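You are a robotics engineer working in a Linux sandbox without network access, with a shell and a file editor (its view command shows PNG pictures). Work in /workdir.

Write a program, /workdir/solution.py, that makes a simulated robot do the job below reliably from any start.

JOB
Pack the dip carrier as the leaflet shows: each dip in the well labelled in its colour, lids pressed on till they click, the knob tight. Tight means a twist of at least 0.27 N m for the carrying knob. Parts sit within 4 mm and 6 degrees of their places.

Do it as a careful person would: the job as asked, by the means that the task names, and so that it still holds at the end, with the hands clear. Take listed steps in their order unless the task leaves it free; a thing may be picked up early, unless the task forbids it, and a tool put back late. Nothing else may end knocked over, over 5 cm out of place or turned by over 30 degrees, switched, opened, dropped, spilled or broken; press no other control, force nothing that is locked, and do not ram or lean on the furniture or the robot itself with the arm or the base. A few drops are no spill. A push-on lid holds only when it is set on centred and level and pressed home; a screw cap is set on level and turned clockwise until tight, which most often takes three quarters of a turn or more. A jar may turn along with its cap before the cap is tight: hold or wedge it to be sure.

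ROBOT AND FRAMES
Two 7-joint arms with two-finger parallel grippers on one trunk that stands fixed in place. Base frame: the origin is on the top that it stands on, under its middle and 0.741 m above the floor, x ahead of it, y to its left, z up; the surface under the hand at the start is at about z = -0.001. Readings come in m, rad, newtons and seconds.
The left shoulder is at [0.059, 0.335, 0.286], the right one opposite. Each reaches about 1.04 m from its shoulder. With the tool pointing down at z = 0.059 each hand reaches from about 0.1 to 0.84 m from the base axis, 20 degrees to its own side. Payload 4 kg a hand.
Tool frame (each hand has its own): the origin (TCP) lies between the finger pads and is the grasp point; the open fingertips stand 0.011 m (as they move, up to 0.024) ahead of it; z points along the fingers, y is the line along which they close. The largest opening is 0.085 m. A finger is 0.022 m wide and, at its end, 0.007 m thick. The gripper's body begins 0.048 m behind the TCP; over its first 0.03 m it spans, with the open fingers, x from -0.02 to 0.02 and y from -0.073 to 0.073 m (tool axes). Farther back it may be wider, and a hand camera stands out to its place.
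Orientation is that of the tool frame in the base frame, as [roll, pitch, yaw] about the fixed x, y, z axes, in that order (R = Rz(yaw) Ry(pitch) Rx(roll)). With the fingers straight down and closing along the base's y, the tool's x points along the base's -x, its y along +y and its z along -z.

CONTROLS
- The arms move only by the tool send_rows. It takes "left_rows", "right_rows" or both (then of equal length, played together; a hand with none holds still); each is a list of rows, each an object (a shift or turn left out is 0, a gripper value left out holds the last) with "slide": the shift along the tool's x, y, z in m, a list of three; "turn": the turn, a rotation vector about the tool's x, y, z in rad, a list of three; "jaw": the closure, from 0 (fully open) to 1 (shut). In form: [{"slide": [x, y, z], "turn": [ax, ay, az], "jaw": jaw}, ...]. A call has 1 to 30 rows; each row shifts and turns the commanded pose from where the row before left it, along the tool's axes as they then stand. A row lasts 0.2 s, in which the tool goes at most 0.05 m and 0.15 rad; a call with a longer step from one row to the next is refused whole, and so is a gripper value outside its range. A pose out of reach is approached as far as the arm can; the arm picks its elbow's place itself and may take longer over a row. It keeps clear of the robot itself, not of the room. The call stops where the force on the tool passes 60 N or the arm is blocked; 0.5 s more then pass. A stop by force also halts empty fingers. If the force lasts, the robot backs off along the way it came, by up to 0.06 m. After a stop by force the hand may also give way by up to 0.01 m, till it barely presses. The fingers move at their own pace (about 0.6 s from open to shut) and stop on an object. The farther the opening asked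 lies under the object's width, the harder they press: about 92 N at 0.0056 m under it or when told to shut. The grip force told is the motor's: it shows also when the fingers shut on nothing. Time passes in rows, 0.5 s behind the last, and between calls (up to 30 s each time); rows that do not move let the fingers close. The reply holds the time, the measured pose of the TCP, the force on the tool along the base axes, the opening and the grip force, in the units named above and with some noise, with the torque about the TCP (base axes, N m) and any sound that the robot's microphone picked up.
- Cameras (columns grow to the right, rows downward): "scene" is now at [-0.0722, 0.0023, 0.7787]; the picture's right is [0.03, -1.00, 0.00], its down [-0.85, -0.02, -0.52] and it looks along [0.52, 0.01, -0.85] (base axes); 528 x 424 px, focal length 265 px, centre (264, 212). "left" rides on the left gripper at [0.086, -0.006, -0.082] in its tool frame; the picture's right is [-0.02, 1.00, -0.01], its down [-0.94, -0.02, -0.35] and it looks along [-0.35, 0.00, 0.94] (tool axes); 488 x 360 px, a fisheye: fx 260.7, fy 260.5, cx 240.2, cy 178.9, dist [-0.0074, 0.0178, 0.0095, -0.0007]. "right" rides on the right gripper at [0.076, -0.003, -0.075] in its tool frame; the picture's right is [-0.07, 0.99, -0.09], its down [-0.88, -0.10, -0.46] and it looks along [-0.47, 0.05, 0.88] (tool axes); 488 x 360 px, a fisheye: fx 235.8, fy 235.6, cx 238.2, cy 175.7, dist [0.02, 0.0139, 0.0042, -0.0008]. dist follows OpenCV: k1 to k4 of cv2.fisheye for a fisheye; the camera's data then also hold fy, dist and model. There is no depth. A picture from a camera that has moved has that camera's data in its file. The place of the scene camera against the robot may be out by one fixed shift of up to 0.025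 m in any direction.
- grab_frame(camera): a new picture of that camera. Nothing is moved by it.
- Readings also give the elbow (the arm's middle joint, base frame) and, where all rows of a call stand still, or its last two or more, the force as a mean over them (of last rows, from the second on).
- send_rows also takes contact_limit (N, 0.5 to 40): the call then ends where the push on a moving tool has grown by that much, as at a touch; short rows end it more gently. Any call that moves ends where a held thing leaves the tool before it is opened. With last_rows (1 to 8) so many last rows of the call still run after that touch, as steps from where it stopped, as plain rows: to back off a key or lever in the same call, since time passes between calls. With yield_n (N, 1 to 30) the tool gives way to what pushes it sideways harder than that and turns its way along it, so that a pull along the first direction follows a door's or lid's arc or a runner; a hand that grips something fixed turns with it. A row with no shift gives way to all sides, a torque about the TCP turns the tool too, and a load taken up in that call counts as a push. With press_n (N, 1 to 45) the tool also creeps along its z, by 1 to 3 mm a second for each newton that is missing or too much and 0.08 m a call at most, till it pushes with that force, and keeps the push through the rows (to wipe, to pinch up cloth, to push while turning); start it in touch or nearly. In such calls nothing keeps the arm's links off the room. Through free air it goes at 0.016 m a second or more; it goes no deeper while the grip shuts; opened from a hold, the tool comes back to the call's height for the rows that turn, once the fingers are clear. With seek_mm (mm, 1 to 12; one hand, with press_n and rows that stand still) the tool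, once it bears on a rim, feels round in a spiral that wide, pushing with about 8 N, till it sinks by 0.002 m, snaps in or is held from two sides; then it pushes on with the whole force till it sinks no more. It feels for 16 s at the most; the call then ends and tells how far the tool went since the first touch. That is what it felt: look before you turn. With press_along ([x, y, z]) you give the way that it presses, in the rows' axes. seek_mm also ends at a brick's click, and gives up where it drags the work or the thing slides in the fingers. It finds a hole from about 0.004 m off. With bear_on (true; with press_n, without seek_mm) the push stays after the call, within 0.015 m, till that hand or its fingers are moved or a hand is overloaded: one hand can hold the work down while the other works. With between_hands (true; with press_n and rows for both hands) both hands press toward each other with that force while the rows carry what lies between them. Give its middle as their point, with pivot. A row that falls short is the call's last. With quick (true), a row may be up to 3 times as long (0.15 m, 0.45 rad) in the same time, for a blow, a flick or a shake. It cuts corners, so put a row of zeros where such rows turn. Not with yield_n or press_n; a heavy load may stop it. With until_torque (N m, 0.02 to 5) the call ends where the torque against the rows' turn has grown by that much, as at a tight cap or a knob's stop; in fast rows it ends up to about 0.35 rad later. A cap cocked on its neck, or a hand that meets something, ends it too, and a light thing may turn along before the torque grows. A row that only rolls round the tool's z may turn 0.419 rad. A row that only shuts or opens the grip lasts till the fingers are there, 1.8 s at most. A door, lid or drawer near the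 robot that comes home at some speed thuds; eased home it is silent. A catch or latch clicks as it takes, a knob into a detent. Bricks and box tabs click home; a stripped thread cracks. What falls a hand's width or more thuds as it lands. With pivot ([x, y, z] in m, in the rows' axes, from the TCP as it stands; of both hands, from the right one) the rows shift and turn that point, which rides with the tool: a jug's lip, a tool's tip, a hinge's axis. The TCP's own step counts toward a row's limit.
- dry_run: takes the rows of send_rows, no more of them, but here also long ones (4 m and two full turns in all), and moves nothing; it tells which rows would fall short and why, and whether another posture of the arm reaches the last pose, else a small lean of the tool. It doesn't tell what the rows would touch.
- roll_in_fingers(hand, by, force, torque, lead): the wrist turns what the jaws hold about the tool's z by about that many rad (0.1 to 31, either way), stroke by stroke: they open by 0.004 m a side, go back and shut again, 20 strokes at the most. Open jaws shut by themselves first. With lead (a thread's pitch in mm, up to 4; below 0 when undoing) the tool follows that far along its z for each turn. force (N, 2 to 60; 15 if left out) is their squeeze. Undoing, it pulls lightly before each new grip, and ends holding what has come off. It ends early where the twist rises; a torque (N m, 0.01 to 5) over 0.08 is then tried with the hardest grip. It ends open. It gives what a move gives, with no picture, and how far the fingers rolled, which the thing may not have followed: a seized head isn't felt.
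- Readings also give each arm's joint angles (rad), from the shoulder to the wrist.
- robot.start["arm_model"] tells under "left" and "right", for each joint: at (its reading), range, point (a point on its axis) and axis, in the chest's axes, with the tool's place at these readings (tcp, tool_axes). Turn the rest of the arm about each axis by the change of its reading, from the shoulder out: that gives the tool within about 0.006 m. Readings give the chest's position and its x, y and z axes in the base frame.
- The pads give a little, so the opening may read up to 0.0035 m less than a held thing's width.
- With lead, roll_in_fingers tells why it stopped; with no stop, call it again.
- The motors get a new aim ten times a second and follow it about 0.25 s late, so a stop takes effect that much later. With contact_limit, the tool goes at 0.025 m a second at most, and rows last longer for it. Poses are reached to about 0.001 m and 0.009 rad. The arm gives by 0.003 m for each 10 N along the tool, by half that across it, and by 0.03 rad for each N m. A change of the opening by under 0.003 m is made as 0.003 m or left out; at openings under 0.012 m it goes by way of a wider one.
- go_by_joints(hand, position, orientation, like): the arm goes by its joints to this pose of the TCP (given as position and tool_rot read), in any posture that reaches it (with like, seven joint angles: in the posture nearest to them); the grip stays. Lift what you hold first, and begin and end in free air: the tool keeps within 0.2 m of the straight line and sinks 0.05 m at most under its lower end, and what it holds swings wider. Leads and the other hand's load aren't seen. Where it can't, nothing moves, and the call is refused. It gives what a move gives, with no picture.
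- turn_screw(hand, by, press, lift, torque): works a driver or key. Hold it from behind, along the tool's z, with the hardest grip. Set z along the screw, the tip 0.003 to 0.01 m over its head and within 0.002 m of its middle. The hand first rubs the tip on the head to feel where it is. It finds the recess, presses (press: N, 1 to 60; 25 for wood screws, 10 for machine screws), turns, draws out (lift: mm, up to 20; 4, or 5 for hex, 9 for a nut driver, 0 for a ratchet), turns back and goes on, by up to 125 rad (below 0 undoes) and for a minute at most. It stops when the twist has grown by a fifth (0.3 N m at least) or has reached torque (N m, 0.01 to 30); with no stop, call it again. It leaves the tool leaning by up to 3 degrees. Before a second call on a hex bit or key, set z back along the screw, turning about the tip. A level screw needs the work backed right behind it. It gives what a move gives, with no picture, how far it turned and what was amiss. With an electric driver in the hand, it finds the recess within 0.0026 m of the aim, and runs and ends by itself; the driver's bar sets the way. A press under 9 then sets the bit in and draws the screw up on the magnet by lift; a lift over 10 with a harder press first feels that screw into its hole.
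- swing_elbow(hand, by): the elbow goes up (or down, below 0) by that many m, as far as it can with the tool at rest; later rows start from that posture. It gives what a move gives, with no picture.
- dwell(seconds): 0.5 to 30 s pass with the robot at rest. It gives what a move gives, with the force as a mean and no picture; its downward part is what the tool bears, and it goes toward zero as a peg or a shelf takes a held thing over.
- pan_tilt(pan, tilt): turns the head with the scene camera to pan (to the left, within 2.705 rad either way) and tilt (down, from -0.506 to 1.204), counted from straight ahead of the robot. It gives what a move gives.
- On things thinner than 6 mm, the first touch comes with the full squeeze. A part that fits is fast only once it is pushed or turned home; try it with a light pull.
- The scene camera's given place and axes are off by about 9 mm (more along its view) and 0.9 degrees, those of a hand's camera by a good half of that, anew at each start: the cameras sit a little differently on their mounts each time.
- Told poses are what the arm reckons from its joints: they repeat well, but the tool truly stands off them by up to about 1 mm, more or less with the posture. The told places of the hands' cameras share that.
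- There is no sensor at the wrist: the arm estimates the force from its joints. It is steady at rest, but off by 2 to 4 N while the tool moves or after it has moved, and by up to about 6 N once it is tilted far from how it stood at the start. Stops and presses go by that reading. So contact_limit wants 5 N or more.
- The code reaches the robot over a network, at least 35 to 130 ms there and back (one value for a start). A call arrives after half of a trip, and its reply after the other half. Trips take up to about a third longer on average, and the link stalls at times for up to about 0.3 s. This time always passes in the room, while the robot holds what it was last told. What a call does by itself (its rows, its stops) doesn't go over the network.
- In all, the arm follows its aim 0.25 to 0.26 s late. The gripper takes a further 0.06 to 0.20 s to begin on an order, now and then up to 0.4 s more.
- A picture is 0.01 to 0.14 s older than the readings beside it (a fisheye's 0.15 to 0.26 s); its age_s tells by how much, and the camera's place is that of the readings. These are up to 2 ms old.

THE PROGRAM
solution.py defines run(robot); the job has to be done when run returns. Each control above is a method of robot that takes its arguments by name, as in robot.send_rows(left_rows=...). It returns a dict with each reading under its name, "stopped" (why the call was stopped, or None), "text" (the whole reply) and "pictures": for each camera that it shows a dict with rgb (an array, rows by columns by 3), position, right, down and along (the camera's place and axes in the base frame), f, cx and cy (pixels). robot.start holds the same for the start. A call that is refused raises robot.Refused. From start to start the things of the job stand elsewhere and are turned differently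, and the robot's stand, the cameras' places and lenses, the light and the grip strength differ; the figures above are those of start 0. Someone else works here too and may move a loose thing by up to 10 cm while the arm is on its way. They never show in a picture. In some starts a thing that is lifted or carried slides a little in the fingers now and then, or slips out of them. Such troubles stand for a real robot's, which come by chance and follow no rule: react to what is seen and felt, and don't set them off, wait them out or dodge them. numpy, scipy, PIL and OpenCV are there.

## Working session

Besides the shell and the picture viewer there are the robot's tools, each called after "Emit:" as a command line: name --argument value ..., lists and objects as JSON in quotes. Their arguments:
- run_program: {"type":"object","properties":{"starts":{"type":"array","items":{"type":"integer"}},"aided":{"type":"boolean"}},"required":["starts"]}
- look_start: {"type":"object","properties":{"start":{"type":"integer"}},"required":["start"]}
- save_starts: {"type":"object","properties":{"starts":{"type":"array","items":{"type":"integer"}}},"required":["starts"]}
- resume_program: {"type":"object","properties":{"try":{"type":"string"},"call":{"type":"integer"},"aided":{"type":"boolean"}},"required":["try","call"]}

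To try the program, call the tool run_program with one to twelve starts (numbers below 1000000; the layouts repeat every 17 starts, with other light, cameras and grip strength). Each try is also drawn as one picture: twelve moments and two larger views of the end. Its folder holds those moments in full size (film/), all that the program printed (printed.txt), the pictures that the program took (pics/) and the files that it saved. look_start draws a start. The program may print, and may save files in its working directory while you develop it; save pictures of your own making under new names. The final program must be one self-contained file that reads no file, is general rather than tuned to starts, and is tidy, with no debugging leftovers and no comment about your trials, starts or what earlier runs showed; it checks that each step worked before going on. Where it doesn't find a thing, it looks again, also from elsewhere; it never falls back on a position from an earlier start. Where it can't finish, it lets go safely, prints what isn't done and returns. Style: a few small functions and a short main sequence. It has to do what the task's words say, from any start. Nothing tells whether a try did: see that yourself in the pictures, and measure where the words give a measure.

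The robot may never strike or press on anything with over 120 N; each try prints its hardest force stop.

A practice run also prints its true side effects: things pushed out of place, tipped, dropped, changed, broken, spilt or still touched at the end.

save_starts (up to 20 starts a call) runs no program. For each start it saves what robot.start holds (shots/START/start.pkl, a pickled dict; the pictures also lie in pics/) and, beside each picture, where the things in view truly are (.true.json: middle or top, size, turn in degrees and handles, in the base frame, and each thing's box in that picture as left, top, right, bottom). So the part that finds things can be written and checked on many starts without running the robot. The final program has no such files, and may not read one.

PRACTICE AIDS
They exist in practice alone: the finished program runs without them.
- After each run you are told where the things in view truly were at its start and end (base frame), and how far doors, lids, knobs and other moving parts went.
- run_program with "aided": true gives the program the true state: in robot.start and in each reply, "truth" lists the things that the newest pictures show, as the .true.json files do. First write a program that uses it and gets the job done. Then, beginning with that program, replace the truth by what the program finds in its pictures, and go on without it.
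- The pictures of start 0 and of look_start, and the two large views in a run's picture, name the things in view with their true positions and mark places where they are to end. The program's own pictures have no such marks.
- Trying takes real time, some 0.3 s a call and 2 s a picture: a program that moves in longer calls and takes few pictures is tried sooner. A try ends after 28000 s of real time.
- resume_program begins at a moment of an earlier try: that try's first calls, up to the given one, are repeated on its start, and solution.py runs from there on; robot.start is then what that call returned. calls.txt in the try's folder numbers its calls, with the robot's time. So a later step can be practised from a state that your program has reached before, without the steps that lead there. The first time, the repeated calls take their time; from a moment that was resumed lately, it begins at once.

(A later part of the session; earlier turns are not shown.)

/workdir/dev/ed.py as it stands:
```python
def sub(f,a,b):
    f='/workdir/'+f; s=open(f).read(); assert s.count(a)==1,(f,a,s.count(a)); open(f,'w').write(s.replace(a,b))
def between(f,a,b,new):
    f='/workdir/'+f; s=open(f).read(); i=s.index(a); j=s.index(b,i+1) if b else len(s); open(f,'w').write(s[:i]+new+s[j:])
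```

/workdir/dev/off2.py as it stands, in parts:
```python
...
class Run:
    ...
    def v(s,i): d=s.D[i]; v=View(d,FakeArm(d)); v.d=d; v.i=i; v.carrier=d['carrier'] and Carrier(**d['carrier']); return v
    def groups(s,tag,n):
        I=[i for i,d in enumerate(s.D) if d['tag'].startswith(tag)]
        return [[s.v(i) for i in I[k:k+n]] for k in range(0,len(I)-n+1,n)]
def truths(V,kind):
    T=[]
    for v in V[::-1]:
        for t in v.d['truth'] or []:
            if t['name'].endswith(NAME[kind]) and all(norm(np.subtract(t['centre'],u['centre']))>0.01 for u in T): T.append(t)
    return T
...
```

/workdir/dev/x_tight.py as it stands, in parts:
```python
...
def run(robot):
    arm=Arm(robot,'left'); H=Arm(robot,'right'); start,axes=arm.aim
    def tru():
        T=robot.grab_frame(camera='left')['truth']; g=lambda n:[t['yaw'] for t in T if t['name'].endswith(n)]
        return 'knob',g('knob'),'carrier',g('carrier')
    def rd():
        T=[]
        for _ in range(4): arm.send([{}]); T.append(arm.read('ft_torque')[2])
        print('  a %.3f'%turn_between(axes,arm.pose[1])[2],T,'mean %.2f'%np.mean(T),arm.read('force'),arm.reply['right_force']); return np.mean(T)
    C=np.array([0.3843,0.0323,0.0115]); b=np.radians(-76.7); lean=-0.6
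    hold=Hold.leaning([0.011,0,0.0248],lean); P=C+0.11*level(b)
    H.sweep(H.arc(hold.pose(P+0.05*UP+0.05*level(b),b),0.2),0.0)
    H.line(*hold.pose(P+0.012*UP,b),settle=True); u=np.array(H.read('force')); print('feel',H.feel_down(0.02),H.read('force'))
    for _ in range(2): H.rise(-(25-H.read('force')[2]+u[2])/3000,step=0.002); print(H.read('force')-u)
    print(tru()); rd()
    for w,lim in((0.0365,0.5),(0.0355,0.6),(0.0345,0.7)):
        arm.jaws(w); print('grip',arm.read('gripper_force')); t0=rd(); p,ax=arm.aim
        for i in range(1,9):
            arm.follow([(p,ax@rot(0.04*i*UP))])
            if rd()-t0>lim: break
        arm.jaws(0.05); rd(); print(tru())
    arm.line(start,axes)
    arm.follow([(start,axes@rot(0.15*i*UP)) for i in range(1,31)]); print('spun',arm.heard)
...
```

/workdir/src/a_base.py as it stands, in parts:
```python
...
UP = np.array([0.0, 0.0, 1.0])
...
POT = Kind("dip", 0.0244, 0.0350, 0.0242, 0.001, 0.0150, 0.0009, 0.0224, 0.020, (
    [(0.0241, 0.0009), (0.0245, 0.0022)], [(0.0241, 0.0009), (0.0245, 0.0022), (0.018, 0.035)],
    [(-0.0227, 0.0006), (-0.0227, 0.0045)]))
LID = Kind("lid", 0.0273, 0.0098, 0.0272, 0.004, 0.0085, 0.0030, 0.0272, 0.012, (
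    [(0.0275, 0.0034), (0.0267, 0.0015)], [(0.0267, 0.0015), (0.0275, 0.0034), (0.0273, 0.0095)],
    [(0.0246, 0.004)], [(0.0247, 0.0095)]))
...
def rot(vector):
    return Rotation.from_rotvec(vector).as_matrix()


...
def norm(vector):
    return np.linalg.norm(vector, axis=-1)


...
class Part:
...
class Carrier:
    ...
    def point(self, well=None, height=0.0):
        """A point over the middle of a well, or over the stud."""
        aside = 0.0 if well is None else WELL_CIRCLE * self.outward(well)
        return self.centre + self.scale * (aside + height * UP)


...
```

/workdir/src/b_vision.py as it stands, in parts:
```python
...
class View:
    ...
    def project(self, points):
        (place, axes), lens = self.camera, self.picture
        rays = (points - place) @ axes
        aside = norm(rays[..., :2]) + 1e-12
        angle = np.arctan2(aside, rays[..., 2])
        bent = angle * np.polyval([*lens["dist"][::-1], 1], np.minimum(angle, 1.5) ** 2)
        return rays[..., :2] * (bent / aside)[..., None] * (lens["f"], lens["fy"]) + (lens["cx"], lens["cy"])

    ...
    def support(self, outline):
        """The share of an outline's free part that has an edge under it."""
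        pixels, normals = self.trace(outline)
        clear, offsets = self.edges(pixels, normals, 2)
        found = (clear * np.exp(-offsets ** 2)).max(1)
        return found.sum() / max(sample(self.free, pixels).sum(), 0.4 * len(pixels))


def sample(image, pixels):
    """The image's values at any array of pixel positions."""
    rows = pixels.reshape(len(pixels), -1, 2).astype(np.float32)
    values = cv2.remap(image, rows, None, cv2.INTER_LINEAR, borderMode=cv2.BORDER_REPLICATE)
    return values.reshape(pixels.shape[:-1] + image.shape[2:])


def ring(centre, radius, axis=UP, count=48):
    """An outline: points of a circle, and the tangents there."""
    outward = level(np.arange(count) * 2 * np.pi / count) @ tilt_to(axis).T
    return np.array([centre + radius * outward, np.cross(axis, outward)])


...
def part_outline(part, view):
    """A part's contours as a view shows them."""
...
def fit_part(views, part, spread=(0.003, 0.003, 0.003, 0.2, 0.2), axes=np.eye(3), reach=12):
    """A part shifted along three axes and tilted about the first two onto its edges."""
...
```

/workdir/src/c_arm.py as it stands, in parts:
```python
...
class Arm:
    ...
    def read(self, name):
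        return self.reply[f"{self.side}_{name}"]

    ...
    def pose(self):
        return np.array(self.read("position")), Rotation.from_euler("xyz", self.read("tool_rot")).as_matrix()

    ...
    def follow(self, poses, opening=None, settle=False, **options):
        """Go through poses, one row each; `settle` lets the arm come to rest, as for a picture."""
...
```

Emit:
resume_program --try "019_start21" --call 644 --aided true

```text
start 21: the program ran to its end; ended at 1275 s after 167 calls; force stops 0; side effects: dips curry is still touched; dips lid4 is still touched; picture: runs/024_start21/film.png
truly, at the start (base frame, m): dip carrier middle [0.384, 0.032, 0.031], turned 103.0 degrees; barbecue dip middle [0.233, 0.413, 0.015], turned 52.0 degrees; garlic dip middle [0.412, 0.356, 0.019], turned -66.0 degrees; chili dip middle [0.253, 0.211, 0.019], turned 88.0 degrees; mustard dip middle [0.23, 0.319, 0.019], turned -37.0 degrees; herb dip middle [0.363, 0.213, 0.019], turned -111.0 degrees; curry dip middle [0.345, 0.439, 0.01], turned 119.0 degrees; keeper disc middle [0.455, 0.266, 0.009], turned 104.0 degrees; dip lid middle [0.397, -0.385, 0.002], turned -96.0 degrees; dip lid middle [0.287, -0.28, 0.006], turned -105.0 degrees; dip lid middle [0.293, -0.362, 0.006], turned -108.0 degrees; dip lid middle [0.371, -0.198, 0.006], turned -156.0 degrees; dip lid middle [0.506, -0.313, 0.006], turned -174.0 degrees; dip lid middle [0.376, -0.298, 0.006], turned 62.0 degrees; carrying knob middle [0.455, -0.204, 0.021], turned 28.0 degrees; dip pot board middle [0.359, 0.3, -0.004], turned -83.0 degrees
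truly, at the end (base frame, m): dip carrier middle [0.385, 0.034, 0.031], turned 68.0 degrees; barbecue dip middle [0.452, 0.007, 0.016], turned -122.0 degrees; garlic dip middle [0.444, 0.078, 0.016], turned -132.0 degrees; chili dip middle [0.374, 0.108, 0.016], turned 49.0 degrees; mustard dip middle [0.317, 0.061, 0.016], turned -162.0 degrees; herb dip middle [0.327, -0.013, 0.016], turned -175.0 degrees; curry dip middle [0.395, -0.037, 0.017], turned 80.0 degrees; keeper disc middle [0.386, 0.033, 0.047], turned 76.0 degrees; dip lid middle [0.452, 0.007, 0.033], turned 34.0 degrees; dip lid middle [0.374, 0.108, 0.033], turned -93.0 degrees; dip lid middle [0.444, 0.078, 0.033], turned -135.0 degrees; dip lid middle [0.327, -0.013, 0.033], turned 154.0 degrees; dip lid middle [0.395, -0.036, 0.035], turned -123.0 degrees; dip lid middle [0.317, 0.061, 0.033], turned 94.0 degrees; carrying knob middle [0.385, 0.034, 0.076], turned -24.0 degrees; dip lid board middle [0.4, -0.255, -0.004], turned -81.0 degrees
, -1.5, -0.2] [-1.3, -1.7, 25.3]
  a 0.032 [0.47, 0.33, 0.3, 0.25] mean 0.34 [-0.4, -1.5, 0.3] [-1.3, -1.4, 25.2]
  a 0.069 [0.33, 0.38, 0.22, 0.22] mean 0.29 [0.4, -0.8, 0.4] [-1.2, -1.4, 25.2]
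  a 0.110 [0.39, 0.34, 0.42, 0.17] mean 0.33 [0.1, -0.3, 0.3] [-1.3, -1.4, 25.3]
   LEFT 7.6
  a 0.161 [0.06, 0.02, -0.01, 0.0] mean 0.02 [-0.5, -1.4, -2.2] [1.5, 1.1, 0.5]
  a 0.194 [0.28, 0.33, 0.25, 0.21] mean 0.27 [-0.2, -1.9, -0.4] [1.7, 1.2, 0.5]
  a 0.227 [0.37, 0.4, 0.32, 0.3] mean 0.35 [0.2, -2.9, 1.0] [1.8, 1.0, 0.5]
  a 0.266 [0.47, 0.4, 0.35, 0.35] mean 0.39 [-1.1, -2.6, 1.5] [1.6, 0.8, 0.3]
  a 0.308 [0.36, 0.34, 0.31, 0.27] mean 0.32 [-1.5, -1.1, 2.4] [1.7, 1.1, 0.3]
  a 0.316 [0.0, 0.0, 0.01, 0.0] mean 0.00 [-1.1, -0.8, -1.2] [1.6, 1.0, 0.4]
('knob', [10.0], 'carrier', [100.0])
grip 19.1
  a 0.316 [-0.03, -0.06, 0.0, -0.01] mean -0.02 [1.6, -0.4, -1.3] [1.8, 1.0, 0.5]
  a 0.349 [0.38, 0.39, 0.31, 0.3] mean 0.35 [-2.6, -0.6, -1.3] [1.6, 1.1, 0.4]
  a 0.386 [0.43, 0.36, 0.4, 0.32] mean 0.38 [2.5, -0.6, -1.7] [1.6, 1.0, 0.3]
  a 0.428 [0.31, 0.29, 0.27, 0.24] mean 0.28 [-3.1, 0.3, -2.5] [1.8, 1.0, 0.3]
  a 0.466 [0.34, 0.36, 0.27, 0.26] mean 0.31 [3.1, 0.4, -1.4] [2.0, 1.1, 0.2]
  a 0.506 [0.29, 0.25, 0.21, 0.26] mean 0.25 [0.3, -1.2, -0.2] [1.9, 0.8, 0.7]
  a 0.546 [0.53, 0.52, 0.29, 0.35] mean 0.42 [-0.4, -0.6, -0.2] [1.6, 0.7, 0.7]
  a 0.587 [0.38, 0.35, 0.31, 0.29] mean 0.33 [-0.6, -1.6, -1.0] [1.6, 0.5, 0.3]
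  a 0.630 [0.29, 0.25, 0.26, 0.3] mean 0.28 [0.2, 1.4, -1.1] [1.7, 0.7, 0.1]
  a 0.639 [-0.03, -0.03, -0.02, -0.03] mean -0.03 [-1.0, 0.0, -2.6] [1.7, 0.7, 0.3]
('knob', [-7.0], 'carrier', [84.0])
grip 28.2
  a 0.637 [-0.1, -0.02, -0.02, 0.08] mean -0.02 [-3.4, 2.9, 1.7] [1.9, 1.1, 0.2]
  a 0.676 [0.18, 0.23, 0.08, 0.03] mean 0.13 [-3.1, 2.1, -1.7] [1.6, 1.1, 0.3]
  a 0.713 [0.14, -0.15, 0.1, 0.22] mean 0.08 [-0.4, 1.2, -1.6] [1.9, 0.3, 0.2]
  a 0.756 [0.16, -0.18, -0.31, -0.18] mean -0.13 [-4.5, 7.6, 3.6] [2.0, -1.3, 0.9]
  a 0.793 [0.28, 0.38, 0.01, 0.24] mean 0.23 [-0.7, 3.9, 4.0] [1.6, -1.4, 0.4]
  a 0.835 [0.18, 0.36, 0.19, 0.03] mean 0.19 [-0.9, 1.8, -0.7] [2.2, -1.1, 0.4]
  a 0.869 [0.29, 0.16, 0.27, 0.27] mean 0.25 [0.5, 1.4, -1.9] [2.2, -1.5, 0.4]
  a 0.915 [0.17, 0.3, -0.11, -0.4] mean -0.01 [-0.9, 2.4, -0.5] [3.0, -1.0, -0.1]
  a 0.952 [0.3, 0.33, -0.18, -0.31] mean 0.04 [-2.1, 4.1, -1.2] [2.6, -1.0, 0.0]
  a 0.950 [-0.15, -0.15, -0.14, -0.15] mean -0.15 [-0.8, -1.0, -0.7] [2.6, -0.1, -0.4]
('knob', [-24.0], 'carrier', [68.0])
spun
```

```bash
cd /workdir; python3 - <<'E'
exec(open('/workdir/dev/ed.py').read())
between('dev/x_tight.py',"    for _ in range(2): H.rise","    print(tru()); rd()","""    r=robot.send_rows(right_rows=[{}]*8,press_n=25,bear_on=True,press_along=(-UP@H.aim[1]).tolist()); print(r['stopped'],r['text'].split('\\n')[-3:],r['right_force'],r['time_s'],H.reply['time_s'],np.array(r['right_position'])-H.pose[0])
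""")
sub('dev/x_tight.py',"((0.0365,0.5),(0.0355,0.6),(0.0345,0.7))","((0.0365,0.6),(0.0355,0.9))")
sub('dev/x_tight.py',"for i in range(1,9):\n            arm.follow([(p,ax@rot(0.04*i*UP))])","for i in range(1,11):\n            arm.follow([(p,ax@rot(0.05*i*UP))])")
E
cat src/a_base.py src/b_vision.py src/c_arm.py dev/x_tight.py > solution.py
```

```text
(no output)
```

Emit:
resume_program --try "019_start21" --call 644 --aided true

```text
start 21: the program ran to its end; ended at 1231 s after 115 calls; force stops 0; side effects: dips carrier is still touched; picture: runs/025_start21/film.png
truly, at the start (base frame, m): dip carrier middle [0.384, 0.032, 0.031], turned 103.0 degrees; barbecue dip middle [0.233, 0.413, 0.015], turned 52.0 degrees; garlic dip middle [0.412, 0.356, 0.019], turned -66.0 degrees; chili dip middle [0.253, 0.211, 0.019], turned 88.0 degrees; mustard dip middle [0.23, 0.319, 0.019], turned -37.0 degrees; herb dip middle [0.363, 0.213, 0.019], turned -111.0 degrees; curry dip middle [0.345, 0.439, 0.01], turned 119.0 degrees; keeper disc middle [0.455, 0.266, 0.009], turned 104.0 degrees; dip lid middle [0.397, -0.385, 0.002], turned -96.0 degrees; dip lid middle [0.287, -0.28, 0.006], turned -105.0 degrees; dip lid middle [0.293, -0.362, 0.006], turned -108.0 degrees; dip lid middle [0.371, -0.198, 0.006], turned -156.0 degrees; dip lid middle [0.506, -0.313, 0.006], turned -174.0 degrees; dip lid middle [0.376, -0.298, 0.006], turned 62.0 degrees; carrying knob middle [0.455, -0.204, 0.021], turned 28.0 degrees; dip pot board middle [0.359, 0.3, -0.004], turned -83.0 degrees
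truly, at the end (base frame, m): dip carrier middle [0.386, 0.033, 0.031], turned 103.0 degrees; barbecue dip middle [0.456, 0.049, 0.016], turned -87.0 degrees; garlic dip middle [0.408, 0.102, 0.016], turned -97.0 degrees; chili dip middle [0.334, 0.087, 0.016], turned 84.0 degrees; mustard dip middle [0.314, 0.016, 0.016], turned -127.0 degrees; herb dip middle [0.365, -0.039, 0.016], turned -140.0 degrees; curry dip middle [0.436, -0.022, 0.016], turned 59.0 degrees; keeper disc middle [0.386, 0.033, 0.047], turned 111.0 degrees; dip lid middle [0.456, 0.049, 0.033], turned 70.0 degrees; dip lid middle [0.334, 0.087, 0.033], turned -57.0 degrees; dip lid middle [0.408, 0.102, 0.033], turned -100.0 degrees; dip lid middle [0.365, -0.039, 0.033], turned -171.0 degrees; dip lid middle [0.436, -0.022, 0.033], turned -145.0 degrees; dip lid middle [0.314, 0.016, 0.033], turned 130.0 degrees; carrying knob middle [0.386, 0.033, 0.076], turned 0.0 degrees; dip lid board middle [0.4, -0.255, -0.004], turned -81.0 degrees
feel 0.012665573319977454 [1.5, 1.1, 1.7]
None ['chest position: [-0.0001, -0.0, 0.2857]', 'chest axes: [[1.0, 0.0, 0.0003], [0.0, 1.0, -0.0001], [-0.0003, 0.0001, 1.0]]', 'head pan, tilt: [0.136, 1.038]'] [-1.5, -1.8, 25.3] 1134.6 1132.4 [ 0. -0.  0.]
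('knob', [24.0], 'carrier', [104.0])
  a 0.000 [-0.04, -0.04, -0.04, -0.05] mean -0.04 [-1.5, -1.9, 0.0] [-1.4, -1.7, 25.2]
grip 20.1
  a 0.000 [-0.05, -0.04, -0.09, -0.08] mean -0.07 [-1.5, -1.8, -0.6] [-1.3, -1.6, 25.3]
  a 0.039 [0.42, 0.33, 0.24, 0.34] mean 0.33 [0.0, -1.8, -1.9] [-1.2, -1.6, 25.2]
  a 0.088 [0.46, 0.42, 0.34, 0.27] mean 0.37 [-1.8, -1.7, -1.1] [-1.2, -1.4, 25.1]
   LEFT 0.0
   LEFT 9.7
  a 0.151 [-0.07, 0.03, -0.03, 0.01] mean -0.02 [-0.8, -1.0, 0.0] [-0.9, -1.4, 25.0]
  a 0.187 [0.4, 0.4, 0.4, 0.39] mean 0.40 [-1.5, -0.7, 2.9] [-1.1, -1.7, 25.5]
  a 0.234 [0.55, 0.48, 0.44, 0.35] mean 0.45 [-2.5, -0.8, 2.0] [-1.3, -1.0, 24.6]
  a 0.280 [0.66, 0.61, 0.56, 0.51] mean 0.58 [-1.6, 0.1, 2.5] [-1.2, -1.1, 25.0]
  a 0.297 [-0.05, -0.05, -0.03, -0.05] mean -0.04 [-1.1, 1.3, -0.3] [-1.0, -1.2, 25.0]
('knob', [11.0], 'carrier', [104.0])
grip 18.6
  a 0.297 [-0.01, -0.04, -0.04, -0.08] mean -0.04 [-0.5, 1.2, 0.8] [-1.0, -1.1, 25.2]
  a 0.334 [0.63, 0.59, 0.5, 0.5] mean 0.55 [0.0, 1.3, -0.3] [-0.8, -0.8, 25.1]
  a 0.381 [0.67, 0.48, 0.43, 0.33] mean 0.48 [0.8, -0.2, -1.0] [-1.0, -1.2, 25.9]
  a 0.433 [0.74, 0.63, 0.56, 0.47] mean 0.60 [0.6, -0.5, -1.5] [-0.9, -0.9, 25.6]
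  a 0.482 [0.76, 0.73, 0.61, 0.65] mean 0.69 [2.6, -0.8, -2.2] [-0.9, -0.3, 24.9]
  a 0.533 [0.77, 0.66, 0.61, 0.55] mean 0.65 [1.8, -0.1, -0.7] [-1.2, -0.4, 24.2]
  a 0.580 [0.75, 0.67, 0.61, 0.54] mean 0.64 [3.0, 1.9, -0.8] [-0.9, -0.5, 24.5]
  a 0.632 [0.87, 0.8, 0.71, 0.64] mean 0.76 [3.8, 1.0, -1.9] [-1.0, -0.6, 25.2]
  a 0.679 [0.81, 0.72, 0.68, 0.56] mean 0.69 [3.7, 3.2, -1.8] [-1.0, -0.3, 24.6]
  a 0.734 [0.78, 0.63, 0.55, 0.45] mean 0.60 [4.6, 1.5, -3.0] [-1.2, -0.6, 24.8]
  a 0.787 [0.47, 0.36, 0.25, 0.21] mean 0.32 [-0.3, 0.6, -2.6] [-0.9, -0.4, 24.6]
  a 0.796 [-0.09, -0.1, -0.08, -0.09] mean -0.09 [0.4, 0.1, -2.2] [-0.9, -0.5, 25.0]
('knob', [0.0], 'carrier', [103.0])
spun
```

```bash
cd /workdir; cat > dev/t16.py <<'E'
exec(open('/workdir/dev/off2.py').read())
import collections
A=collections.defaultdict(list)
def agg(s):
    s=np.sort(s)[-3:]; return s.sum()/max(min(2,len(s)),(s>0).sum())
for name in sys.argv[1:]:
    R=Run(name)
    for tag,n in(('survey',4),('inspect',2),('move_to_seat',1)):
        for V in R.groups(tag,n):
            C=V[0].carrier
            for t in truths(V,POT):
                c=np.array(t['centre'])
                if norm((c-C.centre)[:2])>0.09: continue
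                top=np.append(c[:2],C.point(None,LID.seat)[2])
                if n==1 and norm((V[0].d['p']-c)[:2])>0.02: continue
                if sum(sample(v.free,v.project(ring(top,.028)[0])).mean()>.8 for v in V)<min(n,2): continue
                lid=any(norm((np.array(l['centre'])-c)[:2])<0.01 for l in truths(V,LID))
                p=fit_part(V,Part(LID,C.scale,top),*([(0.001,0.001,0.002,0.1,0.1)] if n==1 else []))
                S=np.array([[v.support(part_outline(p,v)[:,48*k:48*k+48]) for k in range(4)] for v in V])
                A[tag,lid].append([agg(S[:,0]),agg(S.mean(1)),(p.top-top)[2]*1e3,norm((p.top-top)[:2])*1e3,np.degrees(np.arccos(p.axis[2]))])
np.set_printoptions(precision=2)
for k in sorted(A):
    a=np.array(A[k]); print(k,len(a),*[f'{n} {np.percentile(a[:,i],[0,10,50,90,100])}' for i,n in enumerate(('rim','all','dz','dxy','tilt'))],sep='\n     ')
E
python3 dev/t16.py 019_start19 019_start21 019_start30 019_start29
```

```text
('inspect', False)
     5
     rim [0.14 0.16 0.22 0.36 0.37]
     all [0.3  0.31 0.33 0.38 0.38]
     dz [-1.11 -0.88  0.2   1.89  2.63]
     dxy [1.15 1.24 1.49 2.55 2.82]
     tilt [ 0.79  2.    4.56  9.28 11.17]
('inspect', True)
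     35
     rim [0.35 0.39 0.48 0.58 0.66]
     all [0.3  0.34 0.37 0.43 0.47]
     dz [-4.75 -3.29 -1.54 -0.73  0.46]
     dxy [0.07 0.41 0.92 1.75 2.43]
     tilt [0.45 1.13 3.21 5.4  8.24]
('move_to_seat', False)
     27
     rim [0.07 0.13 0.24 0.28 0.4 ]
     all [0.29 0.32 0.35 0.4  0.42]
     dz [-3.14 -2.16 -0.29  0.67  1.13]
     dxy [0.23 0.45 0.78 1.25 1.36]
     tilt [ 0.42  1.53  5.89  8.63 12.36]
('move_to_seat', True)
     21
     rim [0.45 0.47 0.54 0.69 0.7 ]
     all [0.38 0.39 0.45 0.52 0.55]
     dz [-2.27 -1.38 -0.63  0.2   0.63]
     dxy [0.12 0.45 0.78 1.18 1.51]
     tilt [1.3  1.77 2.93 4.13 4.63]
('survey', False)
     10
     rim [0.3  0.3  0.37 0.43 0.45]
     all [0.34 0.39 0.41 0.43 0.44]
     dz [-6.29 -5.74 -4.56 -2.46 -0.41]
     dxy [0.95 0.98 2.82 4.53 4.72]
     tilt [ 4.93  6.38  8.98 14.69 17.06]
('survey', True)
     14
     rim [0.37 0.46 0.62 0.71 0.71]
     all [0.3  0.33 0.45 0.5  0.5 ]
     dz [-2.11 -1.92 -1.22 -0.18  2.21]
     dxy [0.68 0.92 1.18 1.81 2.14]
     tilt [1.18 1.41 3.64 4.3  6.04]
```

```bash
cd /workdir && ls && cat build.sh && wc -l src/* && cat src/a_base.py src/b_vision.py
```

```text
build.sh
dev
pics
runs
shots
solution.py
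src
start0
tools_truth.py
cd /workdir; cat src/a_base.py src/b_vision.py src/c_arm.py src/d_plan.py src/e_find.py src/f_job.py $1 > solution.py; python3 -c "import solution"; wc -l solution.py
  192 src/a_base.py
  265 src/b_vision.py
  138 src/c_arm.py
  123 src/d_plan.py
  117 src/e_find.py
  251 src/f_job.py
 1086 total
"""Pack the dip carrier: dips into their wells, lids on, keeper disc on the stud, knob tight.

Every part is round, so each is found and measured by fitting circles to the edges that the hand cameras see.
Lengths are in metres, for a set of nominal size; the set's real size is measured on the carrier.
"""
from contextlib import suppress
from dataclasses import dataclass, field, replace
from functools import partial

import cv2
import numpy as np
from scipy.ndimage import gaussian_filter1d
from scipy.optimize import least_squares, linear_sum_assignment
from scipy.spatial.transform import Rotation

UP = np.array([0.0, 0.0, 1.0])
FINGERS_DOWN = np.diag([1.0, -1.0, -1.0])
UPPER_ARM, FOREARM, WRIST_TO_TCP = 0.421, 0.314, 0.31
FULL_OPENING = 0.085
IMPOSSIBLE = 100.0  # the cost of a pose that cannot be taken
FAINT_EDGE = 0.03   # a step in log brightness that is about as large as the grain

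# The carrier; heights count from its top face.
CARRIER_RADIUS, CARRIER_THICKNESS = 0.1195, 0.019
WELL_CIRCLE, WELL_RADIUS, LABEL_CIRCLE = 0.0705, 0.0217, 0.1075
STUD_TOP = 0.0562
THREAD_LEAD = 0.00125 / (2 * np.pi)  # per radian
TIGHT_TORQUE = 0.45  # the 0.27 N m asked for, with room for the error of the reading
WELLS = range(6)

# The bench, from the middle of the layout.
BOARD_DISTANCE = 0.28
ROOM_BEHIND, ROOM_ASIDE = 0.34, 0.72  # short of the walls


@dataclass(eq=False)
class Kind:
    """The shape of a part. Depths count down from the middle of its top."""
    name: str
    radius: float
    height: float
    grip_radius: float
    grip_depth: float    # where the pads touch it
    finger_depth: float  # how far down the fingertips may go
    squeeze: float       # how far under its width the jaws are sent
    seat: float          # its top above the carrier when it has been set on
    entry: float         # the last stretch down to its seat, which is gone by feel
    contours: tuple      # each is the envelope of some rings (radius, depth); inner edges have negative radii


POT = Kind("dip", 0.0244, 0.0350, 0.0242, 0.001, 0.0150, 0.0009, 0.0224, 0.020, (
    [(0.0241, 0.0009), (0.0245, 0.0022)], [(0.0241, 0.0009), (0.0245, 0.0022), (0.018, 0.035)],
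    [(-0.0227, 0.0006), (-0.0227, 0.0045)]))
LID = Kind("lid", 0.0273, 0.0098, 0.0272, 0.004, 0.0085, 0.0030, 0.0272, 0.012, (
    [(0.0275, 0.0034), (0.0267, 0.0015)], [(0.0267, 0.0015), (0.0275, 0.0034), (0.0273, 0.0095)],
    [(0.0246, 0.004)], [(0.0247, 0.0095)]))
DISC = Kind("keeper disc", 0.0535, 0.0157, 0.0146, 0.005, 0.0100, 0.0035, 0.0423, 0.036, (
    [(0.0538, 0.0123), (0.0535, 0.0157)], [(0.0147, 0.0003)], [(0.0041, 0.0)]))
KNOB = Kind("knob", 0.0186, 0.0392, 0.0183, 0.011, 0.0260, 0.0035, 0.0892, 0.012, (
    [(0.018, 0.0032), (0.0148, 0.0), (0.018, 0.014), (0.0115, 0.039)], [(0.0148, 0.0)]))
KINDS = POT, LID, DISC, KNOB  # in the leaflet's order


class Setback(Exception):
    """A step did not work."""


# ---------------------------------------------------------------- geometry

def rot(vector):
    return Rotation.from_rotvec(vector).as_matrix()


def turn_between(a, b):
    """The rotation vector, in the axes a, that turns them into the axes b."""
    return Rotation.from_matrix(a.T @ b).as_rotvec()


def wrap(angle):
    return (angle + np.pi) % (2 * np.pi) - np.pi


def level(angle):
    """The level unit vector(s) at this bearing."""
    return np.stack([np.cos(angle), np.sin(angle), np.zeros_like(angle)], -1)


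def bearing(vector):
    return np.arctan2(vector[..., 1], vector[..., 0])


def norm(vector):
    return np.linalg.norm(vector, axis=-1)


def tilt_to(axis):
    """The smallest rotation that takes the vertical to this axis."""
    hinge = np.cross(UP, axis)
    return rot(hinge / (norm(hinge) + 1e-12) * np.arctan2(norm(hinge), axis[2]))


def fingertip(opening):
    """How far the fingertips stand ahead of the TCP: they swing on parallel links."""
    return 0.0248 - 0.052 + np.sqrt(0.052 ** 2 - (opening / 2 - 0.0085) ** 2)


@dataclass(eq=False)
class Part:
    kind: Kind
    scale: float
    top: np.ndarray
    axis: np.ndarray = field(default_factory=UP.copy)
    support: float = 0.0       # how well the pictures bore it out
    colour: np.ndarray = None
    well: int = None           # where a dip or a lid belongs

    @property
    def width(self):
        return 2 * self.kind.grip_radius * self.scale


@dataclass
class Carrier:
    centre: np.ndarray
    yaw: float
    scale: float

    def aligned(self, yaw):
        """The same carrier with its wells counted from the one nearest to this bearing."""
        return replace(self, yaw=yaw + wrap(6 * (self.yaw - yaw)) / 6)

    def outward(self, well):
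        return level(self.yaw + well * np.pi / 3)

    def point(self, well=None, height=0.0):
        """A point over the middle of a well, or over the stud."""
        aside = 0.0 if well is None else WELL_CIRCLE * self.outward(well)
        return self.centre + self.scale * (aside + height * UP)


@dataclass
class Hold:
    """Where a point and an axis through it lie in the tool's frame."""
    offset: np.ndarray
    axis: np.ndarray

    @staticmethod
    def leaning(offset, lean):
        """A positive lean lifts the camera's side of the hand."""
        return Hold(np.array(offset, float), np.array([np.sin(lean), 0.0, -np.cos(lean)]))

    @staticmethod
    def found(part, position, axes):
        return Hold((part.top - position) @ axes, part.axis @ axes)

    @staticmethod
    def grasping(part, lean):
        """The deepest grip on a part that keeps the fingertips' lower corners off what lies under them."""
        kind, shift = part.kind, -0.008 * np.sin(lean)
        room = (kind.finger_depth - kind.grip_depth) * part.scale - (0.011 - abs(shift)) * abs(np.sin(lean))
        hold = Hold.leaning([shift, 0, fingertip(part.width) - min(0.011, room / np.cos(lean))], lean)
        return replace(hold, offset=hold.offset + kind.grip_depth * part.scale * hold.axis)

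    def pose(self, point, heading, axis=UP):
        """The tool pose(s) that bring the held point and axis there, with the camera toward the heading(s)."""
        axes = tilt_to(axis) @ rot(np.multiply.outer(heading, UP)) @ tilt_to(FINGERS_DOWN @ self.axis).T @ FINGERS_DOWN
        return point - axes @ self.offset, axes


def gripper_pieces(opening):
    """The corners of the convex pieces of the gripper that its camera can see, in the tool's frame."""
    tip, half = fingertip(opening), opening / 2
    pad = [(0.012, half - 0.001, tip), (0.012, half + 0.009, tip), (0.012, half + 0.017, tip - 0.022),
           (0.012, half - 0.001, tip - 0.04), (0.012, half + 0.02, tip - 0.04)]
    links = [(0.02, half, tip - 0.04), (0.02, half + 0.033, tip - 0.04), (0.02, 0.073, -0.06), (0.02, 0.012, -0.06)]
    body = [(0.02, 0.045, -0.054), (0.04, 0.02, -0.056), (0.04, 0.0, -0.056), (0.04, 0.0, -0.09), (0.04, 0.045, -0.09)]
    return [np.array([(end * x, side * y, z) for x, y, z in piece for end in (-1, 1)])
            for piece in (pad, links, body) for side in (-1, 1)]


def hand_points(opening):
    """Points on the outside of the fingers, their links, the gripper's body and the camera, in the tool's frame."""
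    tip, half = fingertip(opening), opening / 2
    fingers = [(x * wide, side * (half + out), tip - back)
               for wide, out, back in [(0.011, 0.007, 0), (0.011, 0.015, 0.022), (0.02, 0.033, 0.045)]
               for x in (-1, 0, 1) for side in (-1, 1)]
    links = [(x, y, -0.048) for x in (-0.02, 0.02) for y in (-0.073, 0.073)]
    body = [(*0.045 * level(a)[:2], z) for a in np.arange(8) * np.pi / 4 for z in (-0.055, -0.18, -WRIST_TO_TCP)]
    camera = [(x, y, z) for x, z in [(0.06, -0.066), (0.102, -0.07), (0.102, -0.115)] for y in (-0.048, -0.016, 0.016, 0.048)]
    return np.array(fingers + links + body + camera)


# ---------------------------------------------------------------- seeing

class View:
    """A picture of a hand's fisheye camera, and where points of the room fall in it."""

    def __init__(self, picture, arm):
        self.arm, self.picture = arm, picture
        self.rgb = picture["rgb"].astype(np.float32)
        self.tone = np.log(self.rgb + 30)  # shows edges as strongly in the shade as in the light
        self.free = np.zeros(self.rgb.shape[:2], np.float32)
        self.free[4:-4, 4:-4] = 1
        position, axes = arm.pose
        for piece in gripper_pieces(arm.read("grip_width")):
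            self.cover(position + piece @ axes.T)

    @property
    def camera(self):
        """The camera's place and axes, corrected for how it really sits on its mount."""
        axes = np.transpose([self.picture[name] for name in ("right", "down", "along")])
        return self.picture["position"] + axes @ self.arm.mount[:3], axes @ rot(self.arm.mount[3:])

    def project(self, points):
        (place, axes), lens = self.camera, self.picture
        rays = (points - place) @ axes
        aside = norm(rays[..., :2]) + 1e-12
        angle = np.arctan2(aside, rays[..., 2])
        bent = angle * np.polyval([*lens["dist"][::-1], 1], np.minimum(angle, 1.5) ** 2)
        return rays[..., :2] * (bent / aside)[..., None] * (lens["f"], lens["fy"]) + (lens["cx"], lens["cy"])

    def cover(self, points):
        """Disregard what lies behind a convex body."""
        cv2.fillConvexPoly(self.free, cv2.convexHull(self.project(points).round().astype(np.int32)), 0)

    def trace(self, outline):
        """An outline's pixels, and the unit normals there."""
        points, tangents = outline
        pixels, ahead = self.project(np.stack([points, points + 1e-4 * tangents]))
        normals = (ahead - pixels)[:, ::-1] * (1, -1)
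        return pixels, normals / norm(normals)[:, None]

    def edges(self, pixels, normals, reach):
        """At each half pixel along each normal: how clear an edge of that direction is there, and its exact offset."""
        across, along = np.arange(-reach - 1.5, reach + 1.6, 0.5), np.arange(-3, 4)
        offsets = across[:, None] * normals[:, None, None] + along[:, None, None] * (normals[:, None, None, ::-1] * (1, -1))
        patches = sample(self.tone, pixels[:, None, None] + offsets)
        steps = norm((patches[:, :, 4:] - patches[:, :, :-4]).mean(1))
        askew = norm((patches[:, 2:, 3:-3] - patches[:, :-2, 3:-3]).mean(1))
        before, step, after = steps[:, :-2], steps[:, 1:-1], steps[:, 2:]
        clear = step ** 2 / (step ** 2 + (3 * askew) ** 2 + FAINT_EDGE * step + 1e-9) * (step >= before) * (step > after)
        exact = across[3:-3] + 0.25 * (after - before) / np.maximum(2 * step - before - after, 1e-6)
        return clear * sample(self.free, pixels[:, None] + offsets[:, 3, 3:-3]), exact

    def support(self, outline):
        """The share of an outline's free part that has an edge under it."""
        pixels, normals = self.trace(outline)
        clear, offsets = self.edges(pixels, normals, 2)
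        found = (clear * np.exp(-offsets ** 2)).max(1)
        return found.sum() / max(sample(self.free, pixels).sum(), 0.4 * len(pixels))


def sample(image, pixels):
    """The image's values at any array of pixel positions."""
    rows = pixels.reshape(len(pixels), -1, 2).astype(np.float32)
    values = cv2.remap(image, rows, None, cv2.INTER_LINEAR, borderMode=cv2.BORDER_REPLICATE)
    return values.reshape(pixels.shape[:-1] + image.shape[2:])


def ring(centre, radius, axis=UP, count=48):
    """An outline: points of a circle, and the tangents there."""
    outward = level(np.arange(count) * 2 * np.pi / count) @ tilt_to(axis).T
    return np.array([centre + radius * outward, np.cross(axis, outward)])


def level_grid(middle, half, pitch):
    steps = np.arange(-half, half, pitch)
    return middle + np.stack(np.meshgrid(steps, steps, 0.0), -1)[:, :, 0]


def edge_field(views, grid):
    """The edges on a level grid as doubled angles, so that light-to-dark counts as dark-to-light; and how often it is seen."""
    edges, seen = 0, 0
    for view in views:
        pixels = view.project(grid)
        tone, free = cv2.GaussianBlur(sample(view.tone, pixels), (0, 0), 0.7), sample(view.free, pixels)
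        slope = np.gradient(tone, axis=1) + 1j * np.gradient(tone, axis=0)
        edges = edges + free * (slope ** 2).sum(-1) / ((abs(slope) ** 2).sum(-1) + (FAINT_EDGE / 2) ** 2)
        seen = seen + free
    return edges, seen


def ring_scores(edges, seen, radius):
    """For each cell of an edge field: how well (up to 1) a ring of this radius, in cells, shows round it."""
    steps = np.arange(-int(radius) - 3, int(radius) + 4)
    spokes = steps + 1j * steps[:, None]
    band = np.exp(-(abs(spokes) - radius) ** 2)
    wanted = band * np.exp(2j * np.angle(spokes))
    gather = partial(cv2.filter2D, ddepth=-1, borderType=cv2.BORDER_CONSTANT)
    found = gather(edges.real.copy(), kernel=wanted.real) + gather(edges.imag.copy(), kernel=wanted.imag)
    return found / (gather(seen, kernel=band) + 0.3 * band.sum())


def fit(views, outline, guess, spread, reach):
    """Adjust numbers, within about their spread, till outline(numbers, view) lies on edges within `reach` pixels."""
    numbers, spread = np.array(guess, float), np.array(spread)
    scattered = np.random.default_rng(0).normal(size=(150, len(numbers))) * np.linspace(0, 1.2, 150)[:, None]
    for tries, blurs in ((scattered, (2.5, 1.5, 1.0, 0.7)), (0.3 * scattered[::3], (1.0, 0.7)), (scattered[:1], (0.7,))):
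        evidence = []
        for view in views:
            pixels, normals = view.trace(outline(numbers, view))
            moved = np.array([view.project(outline(numbers + nudge, view)[0]) for nudge in np.diag(0.01 * spread)])
            evidence.append((100 * ((moved - pixels) * normals).sum(2).T, *view.edges(pixels, normals, reach)))
        numbers = numbers + spread * settle(tries, (guess - numbers) / spread, blurs, *map(np.concatenate, zip(*evidence)))
    return numbers


def settle(tries, home, blurs, slopes, clear, offsets):
    """Let many trial changes be drawn to the edges near them, and weakly toward home. Returns the best of them."""
    count, size = slopes.shape
    squares = (slopes[:, :, None] * slopes[:, None]).reshape(count, -1)
    for blur in blurs:
        near, pull = (gaussian_filter1d(each, 2 * blur, mode="constant") * 5 * blur for each in (clear, clear * offsets))
        for _ in range(4):
            cells = np.arange(count), np.clip(np.rint(2 * tries @ slopes.T).astype(int) + near.shape[1] // 2, 0, near.shape[1] - 1)
            trust = 1 / (near[cells] + 0.5) / (2 * blur) ** 2
            stiffness = ((trust * near[cells]) @ squares).reshape(-1, size, size) + np.eye(size)
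            tries = np.linalg.solve(stiffness, ((trust * pull[cells]) @ slopes + home)[..., None])[..., 0]
    return tries[np.argmax(near[cells].sum(1) - 0.5 * norm(tries - home) ** 2)]


def spot_carrier(views, middle, half, scales=(0.94, 0.97, 1.0, 1.03, 1.06, 1.09, 1.12)):
    """The best match for a rim round six wells near a place, with its score."""
    pitch = 0.003
    grid = level_grid(middle, half + 0.14, pitch)
    edges, seen = edge_field(views, grid)
    yaws = np.radians(np.arange(0, 360, 1.5)).reshape(6, -1)
    found = []
    for scale in scales:
        rims, wells = (ring_scores(edges, seen, radius * scale / pitch) for radius in (CARRIER_RADIUS, WELL_RADIUS))
        rows, columns = np.unravel_index(np.argsort(-rims, None)[:200], rims.shape)
        cells = np.stack([columns, rows], 1)[:, None, None] + level(yaws)[..., :2] * WELL_CIRCLE * scale / pitch
        scores = (rims[rows, columns][:, None] + sample(wells, cells).mean(1)) / 2
        place, yaw = np.unravel_index(scores.argmax(), scores.shape)
        found.append((scores.max(), Carrier(grid[rows[place], columns[place]], yaws[0, yaw], scale)))
    return max(found, key=lambda each: each[0])


def carrier_outline(carrier, wells=WELLS):
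    rings = [ring(carrier.point(well), WELL_RADIUS * carrier.scale, count=24) for well in wells]
    return np.concatenate([ring(carrier.centre, CARRIER_RADIUS * carrier.scale, count=96), *rings], 1)


def calibrate(views, carrier):
    """Find how a camera sits on its hand, and with it the carrier. Returns None if the views disagree."""
    def outline(numbers, view):
        view.arm.mount = numbers[5:]
        return carrier_outline(Carrier(numbers[:3], *numbers[3:5]))

    def misses(numbers):
        gaps = [view.project(outline(numbers, view)[0]) - pixels for view, pixels in zip(views, spotted)]
        return np.append(np.array(gaps)[:, ::12], (numbers - guess) / spread)

    spotted = []
    for view in views:
        seen = spot_carrier([view], carrier.centre, 0.02, carrier.scale + np.arange(-4, 5) * 0.025)[1]
        spotted.append(view.project(carrier_outline(seen.aligned(carrier.yaw))[0]))
    guess = np.array([*carrier.centre, carrier.yaw, carrier.scale, 0, 0, 0, 0, 0, 0])
    spread = np.array([0.02, 0.02, 0.01, 0.1, 0.05] + [0.005] * 3 + [0.015] * 3)
    rough = least_squares(misses, guess, x_scale=spread, loss="soft_l1").x
    numbers = fit(views, outline, rough, [0.001] * 3 + [0.01] * 2 + [0.001] * 3 + [0.004] * 3, 8)
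    agreed = min(view.support(outline(numbers, view)) for view in views) > 0.45
    return Carrier(numbers[:3], *numbers[3:5]) if agreed else None


def part_outline(part, view):
    """A part's contours as a view shows them."""
    outward, tangents = ring(0, 1, part.axis)
    eye = view.camera[0] - part.top
    contours = []
    for contour in part.kind.contours:
        radii, depths = np.transpose(contour) * part.scale
        seen = np.argmax((radii - (outward @ eye)[:, None]) / (eye @ part.axis + depths), 1)
        contours.append([part.top + radii[seen, None] * outward - depths[seen, None] * part.axis, tangents])
    return np.concatenate(contours, 1)


def rim_support(part, view):
    return view.support(part_outline(part, view)[:, :48])


def fit_part(views, part, spread=(0.003, 0.003, 0.003, 0.2, 0.2), axes=np.eye(3), reach=12):
    """A part shifted along three axes and tilted about the first two onto its edges."""
    def moved(numbers):
        return replace(part, top=part.top + axes @ numbers[:3], axis=rot(axes[:, :2] @ numbers[3:]) @ part.axis)

    found = moved(fit(views, lambda numbers, view: part_outline(moved(numbers), view), np.zeros(5), spread, reach))
    return replace(found, support=np.mean(sorted(rim_support(found, view) for view in views)[-3:]))


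def fit_carrier(view, carrier, wells):
    """A carrier slid and turned onto the edges of its rim and its empty wells, or None if it isn't there."""
    def moved(numbers):
        return Carrier(carrier.centre + numbers[:3], carrier.yaw + numbers[3], carrier.scale)

    spread = 0.004, 0.004, 0.0005, 0.04
    found = moved(fit([view], lambda numbers, _: carrier_outline(moved(numbers), wells), np.zeros(4), spread, 20))
    return found if view.support(carrier_outline(found, wells)) > 0.35 else None


def spot_parts(views, kind, scale, middle, half, count):
    """The likeliest places of parts of a kind, standing on the table round `middle` or on a board there."""
    pitch, (radius, depth) = 0.0015, np.multiply(kind.contours[0][0], scale)
    grids = np.array([level_grid(middle + (lift + kind.height * scale - depth) * UP, half, pitch) for lift in (0, 0.005, 0.01)])
    scores = np.array([ring_scores(*edge_field(views, grid), radius / pitch) for grid in grids])
    parts = []
    for _ in range(count):
        place = grids[np.unravel_index(scores.argmax(), scores.shape)]
        parts.append(Part(kind, scale, place + depth * UP))
        scores[norm((grids - place)[..., :2]) < radius] = -1
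    return parts


def colour_at(views, points):
    """The colour of a patch, from its most vivid pixels: those without glare, shadow or lettering."""
    pixels = [view.project(points) for view in views]
    colours = np.concatenate([sample(view.rgb, each)[sample(view.free, each) == 1] for view, each in zip(views, pixels)])
    if len(colours) < 20:
        return np.full(3, np.nan)
    return np.median(colours[np.argsort(-np.ptp(colours, axis=1))[:len(colours) // 4]], 0)


def label_colours(views, carrier):
    patch = level_grid(np.zeros(3), 1, 0.1) * (0.006, 0.021, 0) + (LABEL_CIRCLE, 0, 0)
    turns = [rot(bearing(carrier.outward(well)) * UP) for well in WELLS]
    return np.array([colour_at(views, carrier.centre + carrier.scale * patch @ turn.T) for turn in turns])


def dip_colour(views, pot):
    return colour_at(views, level_grid(pot.top - 0.0045 * pot.axis, 0.011, 0.001))


def colour_gaps(colours, others):
    """How unlike each of some colours is to each of some others. Paleness counts only where it is near to white."""
    def traits(rgb):
        hue, saturation, value = cv2.cvtColor(np.float32([rgb]) + 1, cv2.COLOR_RGB2HSV)[0].T
        return 3 * np.minimum(saturation, 0.5)[:, None] * level(1.5 * wrap(np.radians(hue))) + 1.2 * np.log(value)[:, None] * UP

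    return np.nan_to_num(norm(traits(colours)[:, None] - traits(others)) ** 2)


def toward_blue_board(views, middle):
    """The level direction across the layout from the green board to the blue one."""
    sides = level(np.radians(np.arange(0, 360, 2)))
    board = level_grid(np.array([BOARD_DISTANCE, 0, 0]), 0.14, 0.01).reshape(-1, 3)
    points = middle + board[:, :1] * sides[:, None] + board[:, 1:2] * np.cross(UP, sides)[:, None]
    blues = greens = seen = 0
    for view in views:
        pixels = view.project(points)
        (red, green, blue), free = np.moveaxis(sample(view.tone, pixels), -1, 0), sample(view.free, pixels)
        blues = blues + free * (blue > red + 0.12) * (blue > green)
        greens = greens + free * (green > red + 0.12) * (green > blue + 0.08)
        seen = seen + free
    blues, greens = ((each / np.maximum(seen, 1)).mean(1) for each in (blues, greens))
    return sides[np.argmax(gaussian_filter1d(blues + np.roll(greens, len(sides) // 2), 3, mode="wrap"))]
```

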